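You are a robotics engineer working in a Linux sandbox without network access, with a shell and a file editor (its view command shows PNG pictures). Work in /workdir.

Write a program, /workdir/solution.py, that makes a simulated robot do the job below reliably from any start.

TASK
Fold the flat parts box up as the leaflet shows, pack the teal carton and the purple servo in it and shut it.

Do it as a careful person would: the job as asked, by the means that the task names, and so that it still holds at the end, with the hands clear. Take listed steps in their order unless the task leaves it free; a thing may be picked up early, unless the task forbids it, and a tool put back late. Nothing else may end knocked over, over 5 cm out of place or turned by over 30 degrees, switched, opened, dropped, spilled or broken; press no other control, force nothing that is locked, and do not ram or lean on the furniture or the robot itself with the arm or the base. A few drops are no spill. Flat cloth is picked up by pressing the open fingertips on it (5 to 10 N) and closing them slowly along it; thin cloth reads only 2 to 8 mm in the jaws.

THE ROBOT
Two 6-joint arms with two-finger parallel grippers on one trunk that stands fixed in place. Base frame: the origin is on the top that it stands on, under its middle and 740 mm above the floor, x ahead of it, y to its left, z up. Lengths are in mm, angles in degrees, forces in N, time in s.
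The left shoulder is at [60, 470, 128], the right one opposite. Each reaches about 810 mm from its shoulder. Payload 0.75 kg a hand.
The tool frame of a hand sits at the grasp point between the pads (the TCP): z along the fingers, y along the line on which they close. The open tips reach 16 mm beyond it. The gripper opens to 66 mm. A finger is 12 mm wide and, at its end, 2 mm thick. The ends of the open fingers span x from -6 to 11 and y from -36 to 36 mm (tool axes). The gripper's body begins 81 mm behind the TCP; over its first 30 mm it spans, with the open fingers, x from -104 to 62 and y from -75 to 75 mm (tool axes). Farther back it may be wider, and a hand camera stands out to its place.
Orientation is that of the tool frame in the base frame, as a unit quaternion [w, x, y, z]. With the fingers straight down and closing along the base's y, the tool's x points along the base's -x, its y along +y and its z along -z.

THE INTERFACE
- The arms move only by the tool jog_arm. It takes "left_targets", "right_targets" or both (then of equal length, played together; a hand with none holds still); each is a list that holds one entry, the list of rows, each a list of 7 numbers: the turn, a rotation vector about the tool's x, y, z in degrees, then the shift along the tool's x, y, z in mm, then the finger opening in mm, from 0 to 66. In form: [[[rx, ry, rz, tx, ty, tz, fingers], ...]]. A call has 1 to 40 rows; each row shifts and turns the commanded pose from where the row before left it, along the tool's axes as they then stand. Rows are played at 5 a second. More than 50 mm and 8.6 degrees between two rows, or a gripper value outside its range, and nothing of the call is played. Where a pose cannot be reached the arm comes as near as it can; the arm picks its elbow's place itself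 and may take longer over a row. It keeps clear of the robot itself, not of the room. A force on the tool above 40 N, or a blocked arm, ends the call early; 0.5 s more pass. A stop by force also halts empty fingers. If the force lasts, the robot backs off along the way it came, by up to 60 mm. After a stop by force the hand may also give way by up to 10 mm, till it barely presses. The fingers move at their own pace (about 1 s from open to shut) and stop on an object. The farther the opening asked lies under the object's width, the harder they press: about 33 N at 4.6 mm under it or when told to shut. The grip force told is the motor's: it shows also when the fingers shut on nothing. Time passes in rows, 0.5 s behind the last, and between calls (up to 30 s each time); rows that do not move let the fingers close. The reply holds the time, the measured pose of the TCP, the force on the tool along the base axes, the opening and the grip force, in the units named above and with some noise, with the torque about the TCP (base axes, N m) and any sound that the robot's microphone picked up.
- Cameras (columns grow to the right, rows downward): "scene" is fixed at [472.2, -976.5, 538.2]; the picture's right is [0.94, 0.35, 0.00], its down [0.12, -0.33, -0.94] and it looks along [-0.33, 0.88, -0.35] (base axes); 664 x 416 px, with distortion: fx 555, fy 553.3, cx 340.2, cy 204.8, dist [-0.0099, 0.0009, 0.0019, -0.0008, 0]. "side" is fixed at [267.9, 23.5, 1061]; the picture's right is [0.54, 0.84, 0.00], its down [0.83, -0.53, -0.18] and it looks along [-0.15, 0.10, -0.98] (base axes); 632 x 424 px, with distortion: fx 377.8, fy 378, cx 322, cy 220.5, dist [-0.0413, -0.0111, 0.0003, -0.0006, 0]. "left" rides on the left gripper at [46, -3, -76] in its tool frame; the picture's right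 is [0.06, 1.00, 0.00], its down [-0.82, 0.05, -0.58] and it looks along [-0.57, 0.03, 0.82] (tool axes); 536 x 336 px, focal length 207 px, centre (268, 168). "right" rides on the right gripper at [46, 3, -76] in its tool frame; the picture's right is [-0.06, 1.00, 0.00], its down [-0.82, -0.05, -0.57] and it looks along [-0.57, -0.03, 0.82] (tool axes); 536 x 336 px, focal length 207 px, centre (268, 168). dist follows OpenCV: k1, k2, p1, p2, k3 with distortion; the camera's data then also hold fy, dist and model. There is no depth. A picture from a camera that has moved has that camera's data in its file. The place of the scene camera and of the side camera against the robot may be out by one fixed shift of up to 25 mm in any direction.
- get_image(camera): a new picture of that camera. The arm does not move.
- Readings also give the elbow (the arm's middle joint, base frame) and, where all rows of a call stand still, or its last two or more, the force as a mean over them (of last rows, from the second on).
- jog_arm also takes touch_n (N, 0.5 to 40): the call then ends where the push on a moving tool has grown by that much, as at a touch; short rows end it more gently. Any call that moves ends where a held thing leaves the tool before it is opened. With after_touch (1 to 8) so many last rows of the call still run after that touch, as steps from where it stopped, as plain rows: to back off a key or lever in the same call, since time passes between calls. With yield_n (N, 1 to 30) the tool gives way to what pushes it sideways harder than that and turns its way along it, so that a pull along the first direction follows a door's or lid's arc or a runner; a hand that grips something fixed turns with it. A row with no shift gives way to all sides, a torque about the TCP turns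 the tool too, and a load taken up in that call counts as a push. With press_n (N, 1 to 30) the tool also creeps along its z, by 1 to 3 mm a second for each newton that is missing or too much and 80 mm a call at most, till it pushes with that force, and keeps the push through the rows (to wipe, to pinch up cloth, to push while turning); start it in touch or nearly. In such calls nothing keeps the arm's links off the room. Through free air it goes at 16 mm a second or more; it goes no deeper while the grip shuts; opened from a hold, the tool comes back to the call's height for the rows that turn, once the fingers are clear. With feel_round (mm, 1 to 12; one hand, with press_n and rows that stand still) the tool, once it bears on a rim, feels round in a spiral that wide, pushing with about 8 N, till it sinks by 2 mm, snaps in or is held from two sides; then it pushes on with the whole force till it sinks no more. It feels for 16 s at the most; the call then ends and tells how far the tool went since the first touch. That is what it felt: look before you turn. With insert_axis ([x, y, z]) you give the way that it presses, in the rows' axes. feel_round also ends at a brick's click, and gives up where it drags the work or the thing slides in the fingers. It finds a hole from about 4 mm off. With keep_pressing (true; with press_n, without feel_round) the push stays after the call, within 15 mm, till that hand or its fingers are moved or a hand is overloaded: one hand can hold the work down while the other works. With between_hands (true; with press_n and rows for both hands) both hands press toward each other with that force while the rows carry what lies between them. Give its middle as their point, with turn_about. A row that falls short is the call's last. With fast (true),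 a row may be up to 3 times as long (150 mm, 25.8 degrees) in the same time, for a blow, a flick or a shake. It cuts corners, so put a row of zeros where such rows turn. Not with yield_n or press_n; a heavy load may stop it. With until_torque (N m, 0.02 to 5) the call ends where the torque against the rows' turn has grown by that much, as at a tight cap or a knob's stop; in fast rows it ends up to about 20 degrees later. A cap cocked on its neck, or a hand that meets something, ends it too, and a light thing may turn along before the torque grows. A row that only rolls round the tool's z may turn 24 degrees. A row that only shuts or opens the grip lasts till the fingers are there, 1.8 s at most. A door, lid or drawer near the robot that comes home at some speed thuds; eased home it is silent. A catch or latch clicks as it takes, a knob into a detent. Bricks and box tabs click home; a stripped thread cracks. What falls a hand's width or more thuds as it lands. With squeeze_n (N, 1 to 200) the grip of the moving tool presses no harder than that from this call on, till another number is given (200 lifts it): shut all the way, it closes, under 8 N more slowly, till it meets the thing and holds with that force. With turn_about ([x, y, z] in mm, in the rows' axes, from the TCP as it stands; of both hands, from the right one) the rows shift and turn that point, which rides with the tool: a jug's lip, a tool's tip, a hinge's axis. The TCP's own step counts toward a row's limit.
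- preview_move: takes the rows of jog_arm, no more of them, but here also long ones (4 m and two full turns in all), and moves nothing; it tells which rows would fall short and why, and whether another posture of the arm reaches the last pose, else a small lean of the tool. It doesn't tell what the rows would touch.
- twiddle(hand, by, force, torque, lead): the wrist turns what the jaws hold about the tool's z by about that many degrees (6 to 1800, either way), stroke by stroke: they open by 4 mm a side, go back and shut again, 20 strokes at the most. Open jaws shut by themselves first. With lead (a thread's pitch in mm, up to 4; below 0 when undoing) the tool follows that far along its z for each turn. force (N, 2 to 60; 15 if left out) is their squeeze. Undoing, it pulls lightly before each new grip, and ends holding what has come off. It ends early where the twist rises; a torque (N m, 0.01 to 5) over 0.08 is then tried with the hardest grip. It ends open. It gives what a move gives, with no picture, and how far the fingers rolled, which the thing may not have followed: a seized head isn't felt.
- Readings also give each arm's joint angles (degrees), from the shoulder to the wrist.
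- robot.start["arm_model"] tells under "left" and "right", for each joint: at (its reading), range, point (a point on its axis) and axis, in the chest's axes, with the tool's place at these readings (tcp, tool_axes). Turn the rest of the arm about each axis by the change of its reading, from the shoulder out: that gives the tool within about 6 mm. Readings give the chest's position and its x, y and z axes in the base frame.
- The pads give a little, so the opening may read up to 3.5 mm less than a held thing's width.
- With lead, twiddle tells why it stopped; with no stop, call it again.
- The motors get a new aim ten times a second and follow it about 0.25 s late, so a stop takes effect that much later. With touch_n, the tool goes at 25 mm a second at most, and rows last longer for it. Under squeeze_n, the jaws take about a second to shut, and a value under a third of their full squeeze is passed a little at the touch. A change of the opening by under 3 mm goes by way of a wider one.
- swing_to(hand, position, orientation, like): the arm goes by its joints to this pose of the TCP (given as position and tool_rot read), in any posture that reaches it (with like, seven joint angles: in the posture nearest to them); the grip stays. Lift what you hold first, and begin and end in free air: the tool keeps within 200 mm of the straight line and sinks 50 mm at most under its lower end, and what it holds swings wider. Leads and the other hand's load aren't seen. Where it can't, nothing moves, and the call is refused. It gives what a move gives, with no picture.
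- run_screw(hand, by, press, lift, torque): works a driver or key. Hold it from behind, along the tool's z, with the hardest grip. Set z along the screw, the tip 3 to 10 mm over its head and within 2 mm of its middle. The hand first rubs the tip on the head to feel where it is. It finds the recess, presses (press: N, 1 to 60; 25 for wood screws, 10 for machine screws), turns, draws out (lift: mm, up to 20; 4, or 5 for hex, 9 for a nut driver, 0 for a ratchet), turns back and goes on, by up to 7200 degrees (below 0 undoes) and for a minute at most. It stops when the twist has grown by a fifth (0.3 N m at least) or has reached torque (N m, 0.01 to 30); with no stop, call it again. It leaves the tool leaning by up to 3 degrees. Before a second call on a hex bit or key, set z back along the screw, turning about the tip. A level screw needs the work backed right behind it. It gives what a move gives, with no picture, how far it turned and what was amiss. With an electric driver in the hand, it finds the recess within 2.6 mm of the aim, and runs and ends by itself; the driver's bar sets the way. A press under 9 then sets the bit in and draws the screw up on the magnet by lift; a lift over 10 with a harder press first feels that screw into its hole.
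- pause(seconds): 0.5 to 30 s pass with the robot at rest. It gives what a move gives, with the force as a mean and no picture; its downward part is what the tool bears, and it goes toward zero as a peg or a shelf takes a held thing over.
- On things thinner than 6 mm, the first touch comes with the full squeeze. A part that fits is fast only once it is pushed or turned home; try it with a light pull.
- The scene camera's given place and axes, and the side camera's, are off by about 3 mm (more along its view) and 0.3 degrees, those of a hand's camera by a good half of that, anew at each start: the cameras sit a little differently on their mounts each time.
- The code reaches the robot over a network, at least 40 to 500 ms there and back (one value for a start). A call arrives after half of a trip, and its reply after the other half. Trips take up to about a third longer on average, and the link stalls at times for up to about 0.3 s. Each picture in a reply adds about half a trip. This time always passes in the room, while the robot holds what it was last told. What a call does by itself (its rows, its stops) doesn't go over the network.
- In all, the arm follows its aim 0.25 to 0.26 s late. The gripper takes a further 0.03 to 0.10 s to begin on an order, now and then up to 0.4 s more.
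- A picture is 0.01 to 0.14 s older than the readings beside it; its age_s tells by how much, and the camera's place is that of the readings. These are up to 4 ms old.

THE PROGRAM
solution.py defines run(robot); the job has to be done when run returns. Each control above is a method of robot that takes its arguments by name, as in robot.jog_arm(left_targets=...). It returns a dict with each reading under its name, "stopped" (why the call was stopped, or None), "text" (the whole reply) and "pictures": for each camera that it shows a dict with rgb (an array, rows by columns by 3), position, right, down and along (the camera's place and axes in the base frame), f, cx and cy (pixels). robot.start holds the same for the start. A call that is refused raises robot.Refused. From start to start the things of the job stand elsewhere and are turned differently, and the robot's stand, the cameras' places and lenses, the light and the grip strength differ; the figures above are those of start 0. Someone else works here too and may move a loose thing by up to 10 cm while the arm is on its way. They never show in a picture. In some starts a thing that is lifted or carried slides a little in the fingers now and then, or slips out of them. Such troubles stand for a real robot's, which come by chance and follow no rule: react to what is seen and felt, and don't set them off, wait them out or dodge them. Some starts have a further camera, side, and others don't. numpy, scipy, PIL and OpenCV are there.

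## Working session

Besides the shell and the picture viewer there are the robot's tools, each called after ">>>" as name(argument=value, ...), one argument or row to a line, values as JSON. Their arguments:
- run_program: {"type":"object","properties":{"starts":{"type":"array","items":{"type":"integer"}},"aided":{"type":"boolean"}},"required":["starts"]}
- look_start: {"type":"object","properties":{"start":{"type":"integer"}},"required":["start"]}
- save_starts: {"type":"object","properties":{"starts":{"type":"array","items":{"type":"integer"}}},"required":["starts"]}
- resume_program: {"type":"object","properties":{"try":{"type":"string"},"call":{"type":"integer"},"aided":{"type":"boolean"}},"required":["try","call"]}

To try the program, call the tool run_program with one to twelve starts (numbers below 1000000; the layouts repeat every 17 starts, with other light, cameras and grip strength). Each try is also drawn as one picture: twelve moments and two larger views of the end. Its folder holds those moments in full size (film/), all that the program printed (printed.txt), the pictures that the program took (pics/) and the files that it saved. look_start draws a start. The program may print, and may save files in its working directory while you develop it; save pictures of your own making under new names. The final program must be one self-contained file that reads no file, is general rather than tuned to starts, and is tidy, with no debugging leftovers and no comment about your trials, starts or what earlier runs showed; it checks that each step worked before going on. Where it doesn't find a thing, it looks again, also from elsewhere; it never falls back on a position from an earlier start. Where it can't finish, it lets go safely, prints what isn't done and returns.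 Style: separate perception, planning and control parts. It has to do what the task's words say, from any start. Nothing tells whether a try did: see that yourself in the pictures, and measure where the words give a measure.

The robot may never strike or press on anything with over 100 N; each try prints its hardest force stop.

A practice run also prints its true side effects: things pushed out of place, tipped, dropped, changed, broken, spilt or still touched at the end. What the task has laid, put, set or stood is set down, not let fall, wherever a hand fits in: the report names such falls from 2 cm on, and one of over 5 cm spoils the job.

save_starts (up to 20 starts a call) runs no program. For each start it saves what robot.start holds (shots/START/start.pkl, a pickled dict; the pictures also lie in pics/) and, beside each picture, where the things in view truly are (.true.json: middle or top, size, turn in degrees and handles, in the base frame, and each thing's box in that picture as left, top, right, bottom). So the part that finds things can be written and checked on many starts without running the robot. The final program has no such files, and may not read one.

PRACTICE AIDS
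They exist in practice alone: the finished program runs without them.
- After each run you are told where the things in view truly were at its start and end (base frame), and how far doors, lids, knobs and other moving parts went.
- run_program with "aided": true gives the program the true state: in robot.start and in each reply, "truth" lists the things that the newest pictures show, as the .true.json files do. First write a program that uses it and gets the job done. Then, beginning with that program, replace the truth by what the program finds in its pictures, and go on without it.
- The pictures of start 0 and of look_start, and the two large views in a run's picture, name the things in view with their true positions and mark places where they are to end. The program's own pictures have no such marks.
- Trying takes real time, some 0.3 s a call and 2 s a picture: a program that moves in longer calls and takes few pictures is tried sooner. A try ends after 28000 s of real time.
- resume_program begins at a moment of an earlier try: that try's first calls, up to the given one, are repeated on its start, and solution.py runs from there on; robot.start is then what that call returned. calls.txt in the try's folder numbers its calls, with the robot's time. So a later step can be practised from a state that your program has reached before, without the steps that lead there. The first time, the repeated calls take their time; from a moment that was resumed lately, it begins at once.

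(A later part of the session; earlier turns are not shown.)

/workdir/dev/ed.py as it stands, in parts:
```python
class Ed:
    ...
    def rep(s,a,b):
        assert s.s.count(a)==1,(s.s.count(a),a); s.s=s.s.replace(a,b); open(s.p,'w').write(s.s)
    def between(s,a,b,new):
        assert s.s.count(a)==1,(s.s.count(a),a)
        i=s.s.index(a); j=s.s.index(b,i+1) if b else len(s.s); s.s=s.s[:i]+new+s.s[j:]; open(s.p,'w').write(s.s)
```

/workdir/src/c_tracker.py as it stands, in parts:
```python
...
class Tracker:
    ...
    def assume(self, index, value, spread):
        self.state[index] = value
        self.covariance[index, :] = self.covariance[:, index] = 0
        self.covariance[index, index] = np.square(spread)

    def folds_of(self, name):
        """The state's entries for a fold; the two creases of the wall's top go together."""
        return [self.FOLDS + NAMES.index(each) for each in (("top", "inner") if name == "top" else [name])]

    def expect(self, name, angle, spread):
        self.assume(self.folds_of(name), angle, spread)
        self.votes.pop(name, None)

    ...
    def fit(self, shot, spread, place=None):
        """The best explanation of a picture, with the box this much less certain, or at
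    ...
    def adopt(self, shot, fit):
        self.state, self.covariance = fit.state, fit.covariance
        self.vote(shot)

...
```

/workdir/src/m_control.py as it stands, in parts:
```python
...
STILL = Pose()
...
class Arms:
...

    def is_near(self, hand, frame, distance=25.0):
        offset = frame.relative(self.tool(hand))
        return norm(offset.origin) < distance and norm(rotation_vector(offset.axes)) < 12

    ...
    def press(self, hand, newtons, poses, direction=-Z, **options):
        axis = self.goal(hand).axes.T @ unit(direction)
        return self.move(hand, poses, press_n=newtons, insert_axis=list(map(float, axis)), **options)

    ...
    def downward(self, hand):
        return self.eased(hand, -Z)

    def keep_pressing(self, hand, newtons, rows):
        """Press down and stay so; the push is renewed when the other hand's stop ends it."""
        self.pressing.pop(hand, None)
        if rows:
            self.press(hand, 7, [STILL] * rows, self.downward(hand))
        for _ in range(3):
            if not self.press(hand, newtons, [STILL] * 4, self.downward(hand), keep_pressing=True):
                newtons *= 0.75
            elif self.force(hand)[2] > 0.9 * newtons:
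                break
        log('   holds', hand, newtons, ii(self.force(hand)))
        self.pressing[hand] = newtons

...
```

```bash
cd /workdir; cat src/b_model.py; cat src/c_tracker.py
```

```text
# ======================================================================================
# Box model
#
# Box frame: origin on the table under the middle of the floor, X to the right side,
# Y towards the lid, Z up. Outlines are those of the flat blank.
# ======================================================================================

BOARD = 3.0
SIDE_X, WALL_Y, EAR_Y = 91.5, 81.5, 78.2
WALL = 58.5
SIDE_EDGE, INNER_EDGE = 150.0, 202.0
LID_Y, FLAP_Y, WING_X = 139.5, 292.3, 86.0

# The outline starts and ends on the hinge; `cut` lists which of its edges are free.
Panel = namedtuple("Panel", "parent outward hinge outline cut")


def build_panels():
    def across(parent, sign, near, far, widths, cut):
        a, b = widths
        outline = [(-a, sign * near), (-b, sign * far), (b, sign * far), (a, sign * near)]
        return Panel(parent, sign * Y, near, outline, cut)

    panels = {"floor": across(None, 1, -WALL_Y, WALL_Y, (SIDE_X, SIDE_X), ())}
    for s in (-1, 1):
        side = [(SIDE_X, -EAR_Y), (SIDE_EDGE, -EAR_Y), (SIDE_EDGE, EAR_Y), (SIDE_X, EAR_Y)]
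        panels["side", s] = Panel("floor", s * X, SIDE_X, [(s * x, y) for x, y in side], (1,))
        for t in (-1, 1):
            ear = [(93.5, EAR_Y), (93.5, 137), (138, 137), (148.5, 117), (148.5, EAR_Y)]
            outline = [(s * x, t * y) for x, y in ear]
            panels["ear", s, t] = Panel(("side", s), t * Y, EAR_Y, outline, range(4))
    panels["front"] = across("floor", -1, WALL_Y, 140, (SIDE_X, SIDE_X), (0, 2))
    panels["top"] = across("front", -1, 140, 146.6, (88, 88), ())
    panels["inner"] = across("top", -1, 146.6, INNER_EDGE, (88, 86), range(3))
    panels["back"] = across("floor", 1, WALL_Y, LID_Y, (SIDE_X, SIDE_X), (0, 2))
    panels["lid"] = across("back", 1, LID_Y, FLAP_Y, (WING_X, WING_X), ())
    panels["flap"] = across("lid", 1, FLAP_Y, 341, (82, 71), range(3))
    for s in (-1, 1):
        wing = [(WING_X, 144), (104, 152), (123, 174), (136, 200), (136, 266), (WING_X, 284)]
        panels["wing", s] = Panel("lid", s * X, WING_X, [(s * x, y) for x, y in wing], range(5))
    return panels


PANELS = build_panels()
NAMES = list(PANELS)


def panel_frames(angles):
    """Where each panel lies in the box frame, for a list of fold angles in NAMES order."""
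    frames = {}
    for (name, panel), angle in zip(PANELS.items(), angles):
        pivot = panel.outward * panel.hinge + Z * BOARD / 2
        axes = turn(angle * vec(panel.outward[1], -panel.outward[0], 0))
        fold = Frame(axes, pivot - axes @ pivot)
        frames[name] = frames[panel.parent].carry(fold) if panel.parent else fold
    return frames


def family(name):
    """The indices of a panel and of all that hang on it."""
    members = [NAMES.index(name)]
    for child, panel in PANELS.items():
        if panel.parent == name:
            members += family(child)
    return members


def build_edges(spacing=12.0):
    """Short pieces of all creases and cut edges: middle, span, outward, panel, is-crease."""
    pieces = []
    for index, panel in enumerate(PANELS.values()):
        corners = np.array([(x, y, BOARD / 2) for x, y in panel.outline])
        lines = [(corners[i], corners[i + 1], False) for i in panel.cut]
        if panel.parent:
            lines.append((corners[-1], corners[0], True))
        for a, b, crease in lines:
            count = max(1, round(norm(b - a) / spacing))
            outward = unit(np.cross(b - a, Z))
            outward *= np.sign(outward @ (a - corners.mean(0)))
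            for i in range(count):
                pieces.append((a + (b - a) * (i + 0.5) / count, (b - a) / count, outward,
                               index, crease))
    columns = [np.array(column) for column in zip(*pieces)]
    return namedtuple("Edges", "middle span outward panel crease")(*columns)


EDGES = build_edges()


def hidden_by_panels(points, eye, frames):
    """Which points (box frame) lie behind some panel, seen from the eye."""
    hidden = np.zeros(len(points), bool)
    for name, panel in PANELS.items():
        start, ends = frames[name].inside(eye), frames[name].inside(points)
        height, heights = start[2] - BOARD / 2, ends[:, 2] - BOARD / 2
        behind = heights * np.sign(height) < -BOARD / 2 - 1
        if not behind.any():
            continue
        share = height / (height - heights[behind])
        hits = start[:2] + share[:, None] * (ends[behind, :2] - start[:2])
        corners = np.array(panel.outline)
        sides, offsets = np.roll(corners, -1, 0) - corners, hits[:, None] - corners
        cross = sides[:, 0] * offsets[..., 1] - sides[:, 1] * offsets[..., 0]
        hidden[behind] |= (cross > 0).all(1) | (cross < 0).all(1)
    return hidden


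# ======================================================================================
# Perception
# ======================================================================================


CORNER = (8.0, 33.5)  # tool x and y of the fingertip corner that the hand camera sees


class Shot:
    """One picture of a hand camera, with the readings that belong to it."""

    def __init__(self, hand, picture, reading, mount_errors):
        self.hand = hand
        self.rgb = np.ascontiguousarray(picture["rgb"])
        self.focal, self.centre = picture["f"], vec(picture["cx"], picture["cy"])
        self.tool = tool_frame(reading, hand)
        axes = np.column_stack([picture[key] for key in ("right", "down", "along")])
        self.mount = self.tool.relative(Frame(axes, vec(*picture["position"])))
        error = self.mount_error(reading[hand + "_gripper_width"])
        if error is not None:
            mount_errors.append(error)
        if mount_errors:
            self.mount = Frame(self.mount.axes, self.mount.origin + np.median(mount_errors, 0))
        logs = np.log(self.rgb.astype(np.float32) + 8)
        self.free = self.clear_of_fingers(reading[hand + "_gripper_width"])
        red, blue = self.rgb[..., 0].astype(float), self.rgb[..., 2]
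        dark = (red < 75) & (red < 1.5 * blue + 10)
        robot = cv2.dilate(cv2.morphologyEx(dark.astype(np.uint8), cv2.MORPH_OPEN,
                                            np.ones((7, 7))), np.ones((3, 3)))
        warm = (red > 1.15 * blue + 5) & self.free
        # Channels: brightness, greyness, usable, card-coloured.
        self.layers = np.dstack([logs[..., 1], logs[..., 2] - logs[..., 1],
                                 self.free & (robot == 0), warm]).astype(np.float32)

    def project(self, points):
        """Pixels of points given in the camera's frame."""
        return points[..., :2] / np.maximum(points[..., 2:], 1.0) * self.focal + self.centre

    def mount_error(self, opening):
        """How far the camera sits from its given place, told by the open fingers' corners."""
        if opening < OPEN - 1.5:
            return None
        rows, sums = [], []
        for side in (-1, 1):
            corner = vec(CORNER[0], side * CORNER[1], TIP)
            left, top = np.rint(self.project(self.mount.inside(corner))).astype(int) - 18
            patch = cv2.resize(self.rgb[top:top + 36, left:left + 36, 0], None, fx=4, fy=4)
            finger, ground = np.percentile(patch, [10, 70])
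            if np.percentile(patch[:12], 5) < 0.75 * ground or ground < 2 * finger:
                return None
            down, across = np.nonzero(patch < (finger + ground) / 2)
            apex = np.argmin(down + 0.7 * side * across)
            pixel = vec(left + (across[apex] + 0.5) / 4, top + (down[apex] + 0.5) / 4)
            ray = self.mount.axes @ unit([*((pixel - self.centre) / self.focal), 1])
            rows.append(np.eye(3) - np.outer(ray, ray))
            sums.append(rows[-1] @ (corner - self.mount.origin))
        error = np.linalg.lstsq(np.vstack(rows), np.concatenate(sums), rcond=None)[0]
        fits = norm(np.vstack(rows) @ error - np.concatenate(sums)) < 1.0
        return error if fits and norm(error) < 9 else None

    def clear_of_fingers(self, opening):
        mask = np.ones(self.rgb.shape[:2], np.uint8)
        outline = [(8, -1, 17), (8, 5, 17), (17, 32, -35), (17, 150, -35), (-20, 150, -68),
                   (-20, -1, -68), (-8, -1, 17)]
        for side in (-1, 1):
            corners = np.array(outline, float) + [0, opening / 2, 0]
            pixels = self.project(self.mount.inside(corners * [1, side, 1]))
            cv2.fillPoly(mask, [np.rint(pixels).astype(np.int32)], 0)
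        return mask > 0

    def sample(self, image, pixels):
        grid = np.clip(pixels - 0.5, -99, 999).astype(np.float32).reshape(len(pixels), -1, 2)
        values = cv2.remap(image, grid, None, cv2.INTER_LINEAR)
        return values.reshape(pixels.shape[:-1] + image.shape[2:])

    def line_maps(self, slack):
        """For eight directions: how near each pixel lies to a line on something card-coloured."""
        light = cv2.GaussianBlur(self.layers[..., 0], (0, 0), 1.0)
        dx, dy = (cv2.Sobel(light, -1, *order, scale=1 / 8) for order in ((1, 0), (0, 1)))
        dxx, dxy, dyy = (cv2.Sobel(light, -1, *order, scale=1 / 4) for order in ((2, 0), (1, 1), (0, 2)))
        valid = cv2.erode(self.layers[..., 2], np.ones((5, 5))) * cv2.dilate(self.layers[..., 3], np.ones((5, 5)))
        maps = []
        for direction in np.arange(8) * 22.5:
            a, b = -sin(direction), cos(direction)
            stroke = np.zeros((13, 13), np.float32)
            for t in np.arange(-6, 6.1, 0.25):
                stroke[round(6 - t * a), round(6 + t * b)] += 1 / 49
            thin = cv2.filter2D(a * a * dxx + 2 * a * b * dxy + b * b * dyy, -1, stroke)
            step = np.abs(cv2.filter2D(a * dx + b * dy, -1, stroke))
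            maps.append(np.tanh(np.maximum(thin / 0.025, step / 0.06)) * valid)
        maps = (maps - np.median(maps, 0)).astype(np.float32)
        disc = cv2.getStructuringElement(cv2.MORPH_ELLIPSE, (2 * slack + 1,) * 2)
        maps = np.array([cv2.GaussianBlur(cv2.dilate(each, disc), (0, 0), slack * 0.6) for each in maps])
        return np.pad((maps - 0.2) * self.layers[..., 2], ((0, 0), (1, 1), (1, 1)))


Match = namedtuple("Match", "pieces points pixels normals scale offsets strength usable")
Fit = namedtuple("Fit", "score count state covariance")


class Tracker:
    """Kalman filter over the box's pose, its fold angles and each hand's pose error.

    It is corrected by matching the model's creases and cut edges to a picture.
    """

    BOX = np.arange(6)  # x, y, z, pitch, roll, yaw
    ERROR = {"left": np.arange(6, 12), "right": np.arange(12, 18)}
    FOLDS = 18
    HAND_ERROR = vec(8, 8, 5, 2.6, 2.8, 3.8)

    def __init__(self):
        self.state = np.zeros(self.FOLDS + len(NAMES))
        spread = [0.05] * 6 + [*self.HAND_ERROR] * 2 + [0.05] * len(NAMES)
        self.covariance = np.diag(np.square(spread))
        self.votes, self.margins = {}, {}
        self.covered = []  # panels that lie out of sight inside the box
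        self.random = np.random.default_rng(0)

    # ---- what is believed

    def box(self, state=None):
        x, y, z, pitch, roll, yaw = (self.state if state is None else state)[self.BOX]
        return Frame(turn(yaw * Z) @ turn([pitch, roll, 0]), vec(x, y, z))

    def angle(self, name):
        return self.state[self.FOLDS + NAMES.index(name)]

    def panel(self, name):
        """The frame that maps flat-blank coordinates of a panel into the box frame."""
        return panel_frames(self.state[self.FOLDS:])[name]

    def true_tool(self, hand, read, state=None):
        error = (self.state if state is None else state)[self.ERROR[hand]]
        return Frame(turn(error[3:]) @ read.axes, read.origin + error[:3])

    def read_tool(self, hand, true):
        error = self.state[self.ERROR[hand]]
        return Frame(turn(error[3:]).T @ true.axes, true.origin - error[:3])

    def camera(self, shot, state=None):
        return self.true_tool(shot.hand, shot.tool, state).carry(shot.mount)

    # ---- what the robot's own actions change

    def assume(self, index, value, spread):
        self.state[index] = value
        self.covariance[index, :] = self.covariance[:, index] = 0
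        self.covariance[index, index] = np.square(spread)

    def folds_of(self, name):
        """The state's entries for a fold; the two creases of the wall's top go together."""
        return [self.FOLDS + NAMES.index(each) for each in (("top", "inner") if name == "top" else [name])]

    def expect(self, name, angle, spread):
        self.assume(self.folds_of(name), angle, spread)
        self.votes.pop(name, None)

    def doubt(self, name, low, high, likely):
        """A fold has been worked on: its angle is open until the pictures agree on one."""
        angles = np.arange(low, high + 0.1, 1.5)
        self.expect(name, likely, 0.05)
        self.votes[name] = (angles, -np.abs(angles - likely) / 60)

    def place_box(self, x, y, yaw, spread, yaw_spread):
        self.assume([0, 1, 5], (x, y, yaw), (spread, spread, yaw_spread))

    def loosen(self, index, spread):
        self.covariance[index, index] += np.square(spread)

    def loosen_box(self, spread, yaw_spread):
        self.loosen([0, 1, 5], (spread, spread, yaw_spread))

    def loosen_folds(self, spread):
        folded = self.FOLDS + np.flatnonzero(np.abs(self.state[self.FOLDS:]) > 10)
        self.loosen(folded, spread)

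    def loosen_hand(self, hand, shift, turned):
        """A hand's error wanders about zero as the hand moves."""
        index, usual = self.ERROR[hand], self.HAND_ERROR
        change = np.repeat([2 + 0.008 * shift + 0.02 * turned, 0.5 + 0.012 * turned], 3)
        kept = np.sqrt(1 - np.minimum(change / usual, 0.9) ** 2)
        self.state[index] *= kept
        self.covariance[index, :] *= kept[:, None]
        self.covariance[:, index] *= kept
        self.loosen(index, usual * np.sqrt(1 - kept ** 2))

    # ---- matching

    def lines(self, shot, state, pieces):
        """The chosen edge pieces in the box frame, and the camera there."""
        frames = panel_frames(state[self.FOLDS:])
        camera = self.box(state).relative(self.camera(shot, state))
        panel = EDGES.panel[pieces]
        axes = np.array([frame.axes for frame in frames.values()])[panel]
        origins = np.array([frame.origin for frame in frames.values()])[panel]
        middle, span, outward = (np.einsum("nij,nj->ni", axes, column[pieces])
                                 for column in EDGES[:3])
        middle += origins
        sight, face = camera.origin - middle, axes[:, :, 2]
        on_face = EDGES.crease[pieces] | ((sight * outward).sum(1) < 0)
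        middle += face * (np.sign((sight * face).sum(1)) * on_face * BOARD / 2)[:, None]
        return middle, span, outward, camera, frames

    def match(self, shot, state, pieces, reach):
        """How much the picture looks like each piece, at offsets across it (in pixels)."""
        middle, span, outward, camera, frames = self.lines(shot, state, pieces)
        pixels = shot.project(camera.inside(middle))
        along = shot.project(camera.inside(middle + span / 2)) - shot.project(
            camera.inside(middle - span / 2))
        length = np.linalg.norm(along, axis=1)
        normals = along[:, ::-1] * [1, -1] / (length[:, None] + 1e-9)
        gain = ((shot.project(camera.inside(middle + outward)) - pixels) * normals).sum(1)
        normals *= np.where(gain < 0, -1, 1)[:, None]
        depth = camera.inside(middle)[:, 2]
        size = vec(*shot.rgb.shape[1::-1])
        keep = (depth > 30) & (length > 2) & (np.abs(pixels - size / 2) < size / 2 + reach).all(1)
        keep[keep] = ~hidden_by_panels(middle[keep], camera.origin, frames)
        if not keep.any():
            return None
        pieces, pixels, normals, along = pieces[keep], pixels[keep], normals[keep], along[keep]
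        scale = shot.focal / depth[keep]

        offsets = np.arange(-reach - 7, reach + 7.1, 0.5)
        taps = np.linspace(-0.45, 0.45, 7)
        values = shot.sample(shot.layers, pixels[:, None, None]
                             + normals[:, None, None] * offsets[:, None, None]
                             + along[:, None, None] * taps[:, None])
        usable = minimum_filter1d(values[..., 2].min(2), 11, axis=1) > 0.5
        light, grey, _, warm = np.moveaxis(values.mean(2), -1, 0)

        def derivative(profile, width, order):
            centred = profile - profile.mean(1, keepdims=True)
            return gaussian_filter1d(centred, 2 * width, 1, order, truncate=5) * (2 * width) ** order

        thin, wide = derivative(light, 1.1, 2), derivative(light, 2.2, 2)
        step = np.abs(derivative(light, 1.2, 1))
        close = (scale > 1.2)[:, None]
        groove = np.where(close, wide, derivative(light, 1.4, 2)) - 0.35 * step
        lying = ((middle[keep, 2] < 5) & (np.abs(outward[keep, 2]) < 0.2))[:, None]
        folded = (np.abs(state[self.FOLDS + EDGES.panel[pieces]]) > 20)[:, None]
        crease = np.where(folded, np.maximum(groove / 0.025, step / 0.05), groove / 0.012)
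        flat_cut = np.maximum(-derivative(grey, 1.2, 1) / 0.015, (thin - 0.35 * step) / 0.04)
        raised_cut = np.maximum(np.where(close, wide, thin) / 0.06, step / 0.09)
        strength = np.where(EDGES.crease[pieces, None], crease,
                            np.where(lying, flat_cut, raised_cut))
        on_card = np.maximum(np.roll(warm, 8, 1), np.roll(warm, -8, 1)) > 0.5
        strength = np.tanh(strength).clip(0) * on_card * usable
        return Match(pieces, middle[keep], pixels, normals, scale, offsets, strength, usable)

    def jacobian(self, shot, state, found):
        """By how many pixels each piece moves across itself with each entry of the state."""
        box, camera = self.box(state), self.camera(shot, state)
        points = box(found.points)
        local = camera.inside(points)
        slope = np.column_stack([found.normals, -(found.normals * local[:, :2]).sum(1) / local[:, 2]])
        slope = slope * found.scale[:, None] @ camera.axes.T

        def turning(pivot):
            return np.radians(np.cross(points - pivot, slope))

        jacobian = np.zeros((len(points), len(state)))
        jacobian[:, self.BOX] = np.column_stack([slope, turning(box.origin) @ box.axes])
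        wrist = self.true_tool(shot.hand, shot.tool, state).origin
        jacobian[:, self.ERROR[shot.hand]] = -np.column_stack([slope, turning(wrist)])
        frames = panel_frames(state[self.FOLDS:])
        for index, (name, panel) in enumerate(PANELS.items()):
            frame = box.carry(frames[name])
            rate = turning(frame(panel.outward * panel.hinge + Z * BOARD / 2)) @ frame.axes @ np.cross(panel.outward, Z)
            jacobian[:, self.FOLDS + index] = rate * np.isin(EDGES.panel[found.pieces], family(name))
        return jacobian.clip(-40, 40)

    def search(self, shot, prior, covariance, pieces):
        """Cross-entropy search over the poses and the less certain folds, coarse to fine."""
        folds = self.FOLDS + np.flatnonzero(np.diag(covariance)[self.FOLDS:] > 4.5)
        index = np.r_[self.BOX, self.ERROR[shot.hand], folds]
        covariance = covariance[np.ix_(index, index)]
        information, state = np.linalg.inv(covariance), prior.copy()
        for reach, share in ((32, 1.5), (20, 0.4), (10, 0.08), (5, 0.01)):
            found = self.match(shot, state, pieces, reach)
            if found is None:
                break
            jacobian = self.jacobian(shot, state, found)[:, index]
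            expected = np.median(np.sqrt(((jacobian @ covariance) * jacobian).sum(1) * share))
            mean, spread = np.zeros(len(index)), covariance * share
            rows = np.arange(len(jacobian))
            evidence = found.strength - 0.15 * found.usable
            for k in range(7):
                width = max(0.5, min(expected / 3, reach / 7) * 0.75 ** k)
                smooth = gaussian_filter1d(evidence, 2 * width, 1) * np.sqrt(width + 0.5)
                trials = mean + self.random.standard_normal((1200, len(index))) @ np.linalg.cholesky(spread).T
                trials[0] = mean
                columns = np.rint((trials @ jacobian.T - found.offsets[0]) * 2).astype(int)
                away = trials + (state - prior)[index]
                scores = smooth[rows, columns.clip(0, len(found.offsets) - 1)].sum(1)
                scores -= 0.25 * ((away @ information) * away).sum(1)
                best = trials[np.argsort(-scores)[:60]]
                mean, spread = best.mean(0), np.cov(best.T) * 1.3 + covariance * 1e-5
            state[index] += mean
        return state

    def sweep(self, shot, centre, reach, yaws, count):
        """Slide the whole model over the table; the best few places as (x, y, yaw)."""
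        middle, span, _, eye, frames = self.lines(shot, self.state, self.settled_pieces())
        seen = np.flatnonzero(~hidden_by_panels(middle, eye.origin, frames))[::2]
        ends = np.stack([middle[seen] - span[seen] / 2, middle[seen] + span[seen] / 2])
        camera, maps = self.camera(shot), shot.line_maps(4)
        offsets = np.arange(-reach, reach + 1, 7.0)
        places = np.array([(x, y, 0) for x in offsets for y in offsets]) + centre
        origins = camera.inside(places).astype(np.float32)[:, None, None]
        scores = []
        for yaw in yaws:
            local = origins + (ends @ turn(yaw * Z).T @ camera.axes).astype(np.float32)
            a, b = np.moveaxis(shot.project(local), 1, 0)
            way = np.rint(np.arctan2(*(b - a).T[::-1]).T * 8 / np.pi).astype(int) % 8
            column, row = np.moveaxis(((a + b) / 2 + 1).clip(0, vec(*maps.shape[:0:-1]) - 1).astype(int), -1, 0)
            scores.append((maps[way, row, column] * (local[:, 0, :, 2] > 30)).sum(1))
        scores, best = np.array(scores), []
        for _ in range(count):
            turned, place = np.unravel_index(scores.argmax(), scores.shape)
            best.append((*places[place, :2], yaws[turned]))
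            close = np.linalg.norm(places - places[place], axis=1) < 22
            scores[np.outer(np.abs(yaws - yaws[turned]) < 13, close)] = -np.inf
        return best

    @staticmethod
    def peaks(found, slack=0.0):
        """For each piece: the offset and strength of its best match nearby, and if it shows."""
        tolerance = (1.0 + 1.2 * found.scale + slack)[:, None]
        weighted = found.strength * np.exp(-0.5 * (found.offsets / tolerance) ** 2)
        columns = weighted.argmax(1)
        return found.offsets[columns], weighted.max(1), found.usable[:, len(found.offsets) // 2]

    def evidence(self, shot, state, pieces, known=None):
        """Points for the pieces that show and against those that should. Pieces that fall
        on a line which the `known` ones already explain count for nothing."""
        found = self.match(shot, state, pieces, 4)
        if found is None:
            return 0.0, 0
        _, strength, shows = self.peaks(found)
        if known is not None:
            gap = found.pixels[:, None] - known.pixels
            shows = shows & ~((np.abs((gap * known.normals).sum(2)) < 2 + known.scale)
                              & (np.linalg.norm(gap, axis=2) < 9 * known.scale)
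                              & (np.abs(found.normals @ known.normals.T) > 0.95)).any(1)
        return float((strength - 0.42)[shows].sum()), int(shows.sum())

    def pieces_of(self, names):
        """Which pieces move when these panels turn."""
        moving = np.zeros(len(EDGES.panel), bool)
        for name in names:
            members = family(name)
            moving |= np.isin(EDGES.panel, members) & ~(EDGES.crease & (EDGES.panel == members[0]))
        return moving

    def settled_pieces(self):
        """The pieces whose place in the box is known."""
        return np.flatnonzero(~self.pieces_of([*self.votes, *self.covered]))

    def fold_evidence(self, shot, name, angles):
        """How well a panel's edges match the picture at each of these fold angles."""
        open_children = [other for other in self.votes if NAMES.index(other) in family(name)[1:]]
        pieces = np.flatnonzero(self.pieces_of([name]) & ~self.pieces_of(open_children))
        known = self.match(shot, self.state, self.settled_pieces(), 4)
        trial, scores = self.state.copy(), []
        for angle in angles:
            trial[self.folds_of(name)] = angle
            scores.append(self.evidence(shot, trial, pieces, known)[0])
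        return np.array(scores)

    def vote(self, shot):
        """Add a picture's say on the doubted folds, and close those that it makes clear."""
        for name in [name for name in NAMES if name in self.votes]:
            angles, votes = self.votes[name]
            votes += self.fold_evidence(shot, name, angles)
            best = angles[np.argmax(gaussian_filter1d(votes, 1.0))]
            self.state[self.folds_of(name)] = best
            rival = votes[np.abs(angles - best) > 10].max(initial=0.0)
            self.margins[name] = votes.max() - max(rival, 0.0)
            if self.margins[name] > 4:
                self.expect(name, best, 2)

    def refine(self, shot, prior, covariance, state, pieces):
        """Iterated Kalman correction from the pieces that match."""
        narrowed = covariance
        for slack in (2.0, 1.0, 0.0):
            found = self.match(shot, state, pieces, 6)
            if found is None:
                break
            offsets, strength, _ = self.peaks(found, slack)
            good = strength > 0.35
            if good.sum() < 6:
                break
            jacobian = self.jacobian(shot, state, found)[good]
            noise = np.diag(((0.8 + 1.2 * found.scale[good]) / strength[good]) ** 2)
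            cross = covariance @ jacobian.T
            gain = np.linalg.solve(jacobian @ cross + noise, cross.T).T
            state = prior + gain @ (offsets[good] + jacobian @ (state - prior))
            narrowed = covariance - gain @ cross.T
        return state, (narrowed + narrowed.T) / 2

    def fit(self, shot, spread, place=None):
        """The best explanation of a picture, with the box this much less certain, or at
        another place. The filter stays as it is."""
        prior, covariance, index = self.state.copy(), self.covariance.copy(), [0, 1, 5]
        if place is not None:
            prior[index], covariance[index, :], covariance[:, index] = place, 0, 0
        covariance[index, index] += np.square([spread, spread, spread / 4])
        pieces = self.settled_pieces()
        state = self.search(shot, prior, covariance, pieces)
        state, covariance = self.refine(shot, prior, covariance, state, pieces)
        return Fit(*self.evidence(shot, state, pieces), state, covariance)

    def fit_anywhere(self, shot, centre, reach, yaws, count=3):
        fits = [self.fit(shot, 6, place) for place in self.sweep(shot, centre, reach, yaws, count)]
        return max(fits, key=lambda fit: fit.score)

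    def adopt(self, shot, fit):
        self.state, self.covariance = fit.state, fit.covariance
        self.vote(shot)

    def correct(self, shot, loose):
        """Take in a picture; tells whether the box was recognised in it. A loose box is
        also sought farther off, in case it has been moved."""
        best = self.fit(shot, 1)
        for spread in (6, 16):
            if best.count < 20 or best.score < 0.36 * best.count:
                other = self.fit(shot, spread)
                best = other if other.score > best.score + 2 else best
        if loose and (best.count < 60 or best.score < 0.36 * best.count):
            other = self.fit_anywhere(shot, self.box().origin, 112, self.state[5] + np.arange(-24, 25, 4))
            if other.score > max(15, 1.15 * best.score + 4, 0.25 * other.count):
                best = other
        self.quality = best[:2]
        if best.count < 15 or best.score < 0.17 * best.count:
            return False
        self.adopt(shot, best)
        return True
```

```bash
cd /workdir; grep -h "preview" -A3 runs/065*/calls.txt | head -8; head -c 1200 runs/065*/printed.txt; echo; head -c 900 runs/065*/log.txt; grep -h "out of reach" runs/066_start46/*.txt | head -2 | cut -c1-400; ls runs/066_start46 | grep -v "shot\|ov0"
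```

```text
3 7.4 s preview_move
4 7.7 s preview_move
5 8.0 s preview_move
6 8.3 s preview_move
7 8.6 s preview_move
8 8.8 s preview_move
9 9.1 s preview_move
10 9.4 s preview_move

left hand would fall short: row 3, 4, 5, 6, 7, 8 (row 3: the arm would meet the robot's body; short by 24.0 mm and 0.0 degrees; another posture of the arm reaches the last pose)
every row is in reach
175 -22 (12, 12, 11) x>= 214 left hand would fall short: row 4 (row 4: the arm would meet the robot's body; short by 17.0 mm and 0.0 degree
175 -22 (0, 5, 10) x>= 195 left hand would fall short: row 4 (row 4: the arm would meet the robot's body; short by 15.0 mm and 1.0 degree
175 -22 (-5, 3, 8) x>= 189 left hand would fall short: row 4 (row 4: the arm would meet the robot's body; short by 14.0 mm and 2.0 degree
175 -12 (12, 12, 11) x>= 192 left hand would fall short: row 5 (row 5: the arm would meet the robot's body; short by 10.0 mm and 0.0 degree
175 -12 (0, 5, 10) x>= 176 left hand would fall short: row 4, 5 (row 4: the arm would meet the robot's body; short by 8.0 mm and 1.0 degr
175 -1#207 fold_ear1497 F (83 -119 53) lag(0 0 0) F(0 1 4) g66 q(86 23 93 4 42 -13)  left hand out of reach, approached as far as the arm can: row 4 (row 4: the arm would meet the robot's body; s
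#208 fold_ear1499 F (83 -119 52) lag(0 0 0) F(-0 1 5) g66 q(86 23 93 4 42 -13)  left hand out of reach, approached as far as the arm can: row 1 (row 1: the arm would meet the robot's body; s
calls.txt
film
film.png
log.txt
pics
printed.txt
solution.py
state_clear_work_place.pkl
state_fold_back_ears.pkl
state_fold_front_ears.pkl
state_fold_sides.pkl
state_survey.pkl
```

```bash
cd /workdir; cp -r src tmp/src_066; cat > tmp/e1.py <<'EOF'
exec(open('dev/ed.py').read())
e=Ed('src/m_control.py')
e.rep('''    def is_near(self, hand''','''    def reaches(self, hand, poses):
        rows = self.rows(hand, poses, 150, 30)[0]
        return "fall short" not in self.robot.preview_move(**{hand + "_targets": [rows]})["text"]

    def is_near(self, hand''')
e.rep('''        for _ in range(3):
            if not self.press(hand, newtons, [STILL] * 4''','''        self.press(hand, newtons / 2, [STILL] * 2, self.downward(hand), keep_pressing=True)
        for _ in range(3):
            if not self.press(hand, newtons, [STILL] * 4''')
e=Ed('src/c_tracker.py')
e.between('    def folds_of(self, name):','    def expect(','')
e.rep('self.assume(self.folds_of(name), angle, spread)','self.assume([self.FOLDS + NAMES.index(name)], angle, spread)')
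e.rep('trial[self.folds_of(name)] = angle','trial[self.FOLDS + NAMES.index(name)] = angle')
e.rep('self.state[self.folds_of(name)] = best','self.state[self.FOLDS + NAMES.index(name)] = best')
e.rep('''    def correct(self, shot, loose):''','''    def choose(self, shot, guesses):
        """Adopt the guess, a dict of fold angles and their spreads, that fits a picture best."""
        state, covariance, fits = self.state, self.covariance, []
        for guess in guesses:
            self.state, self.covariance = state.copy(), covariance.copy()
            for name, (angle, spread) in guess.items():
                self.expect(name, angle, spread)
            fits.append(max((self.fit(shot, spread) for spread in (1, 6)), key=lambda fit: fit.score))
        log('   choose', [(ii(fit[:2]), ii([fit.state[18 + NAMES.index(n)] for n in guess])) for fit in fits])
        self.adopt(shot, max(fits, key=lambda fit: fit.score))

    def correct(self, shot, loose):''')
EOF
cat dev/ed.py; python3 tmp/e1.py; grep -n "folds_of\|def expect" -A1 src/c_tracker.py
```

```text
class Ed:
    def __init__(s,name): s.p='/workdir/src/'+name; s.s=open(s.p).read()
    def rep(s,a,b):
        assert s.s.count(a)==1,(s.s.count(a),a); s.s=s.s.replace(a,b); open(s.p,'w').write(s.s)
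    def between(s,a,b,new):
        assert s.s.count(a)==1,(s.s.count(a),a)
        i=s.s.index(a); j=s.s.index(b,i+1) if b else len(s.s); s.s=s.s[:i]+new+s.s[j:]; open(s.p,'w').write(s.s)
151:    def folds_of(self, name):
152-        """The state's entries for a fold; the two creases of the wall's top go together."""
--
155:    def expect(self, name, angle, spread):
156:        self.assume(self.folds_of(name), angle, spread)
157-        self.votes.pop(name, None)
--
367:            trial[self.folds_of(name)] = angle
368-            scores.append(self.evidence(shot, trial, pieces, known)[0])
--
377:            self.state[self.folds_of(name)] = best
378-            rival = votes[np.abs(angles - best) > 10].max(initial=0.0)Traceback (most recent call last):
  File "/workdir/tmp/e1.py", line 2, in <module>
    e=Ed('src/m_control.py')
  File "<string>", line 2, in __init__
FileNotFoundError: [Errno 2] No such file or directory: '/workdir/src/src/m_control.py'
```

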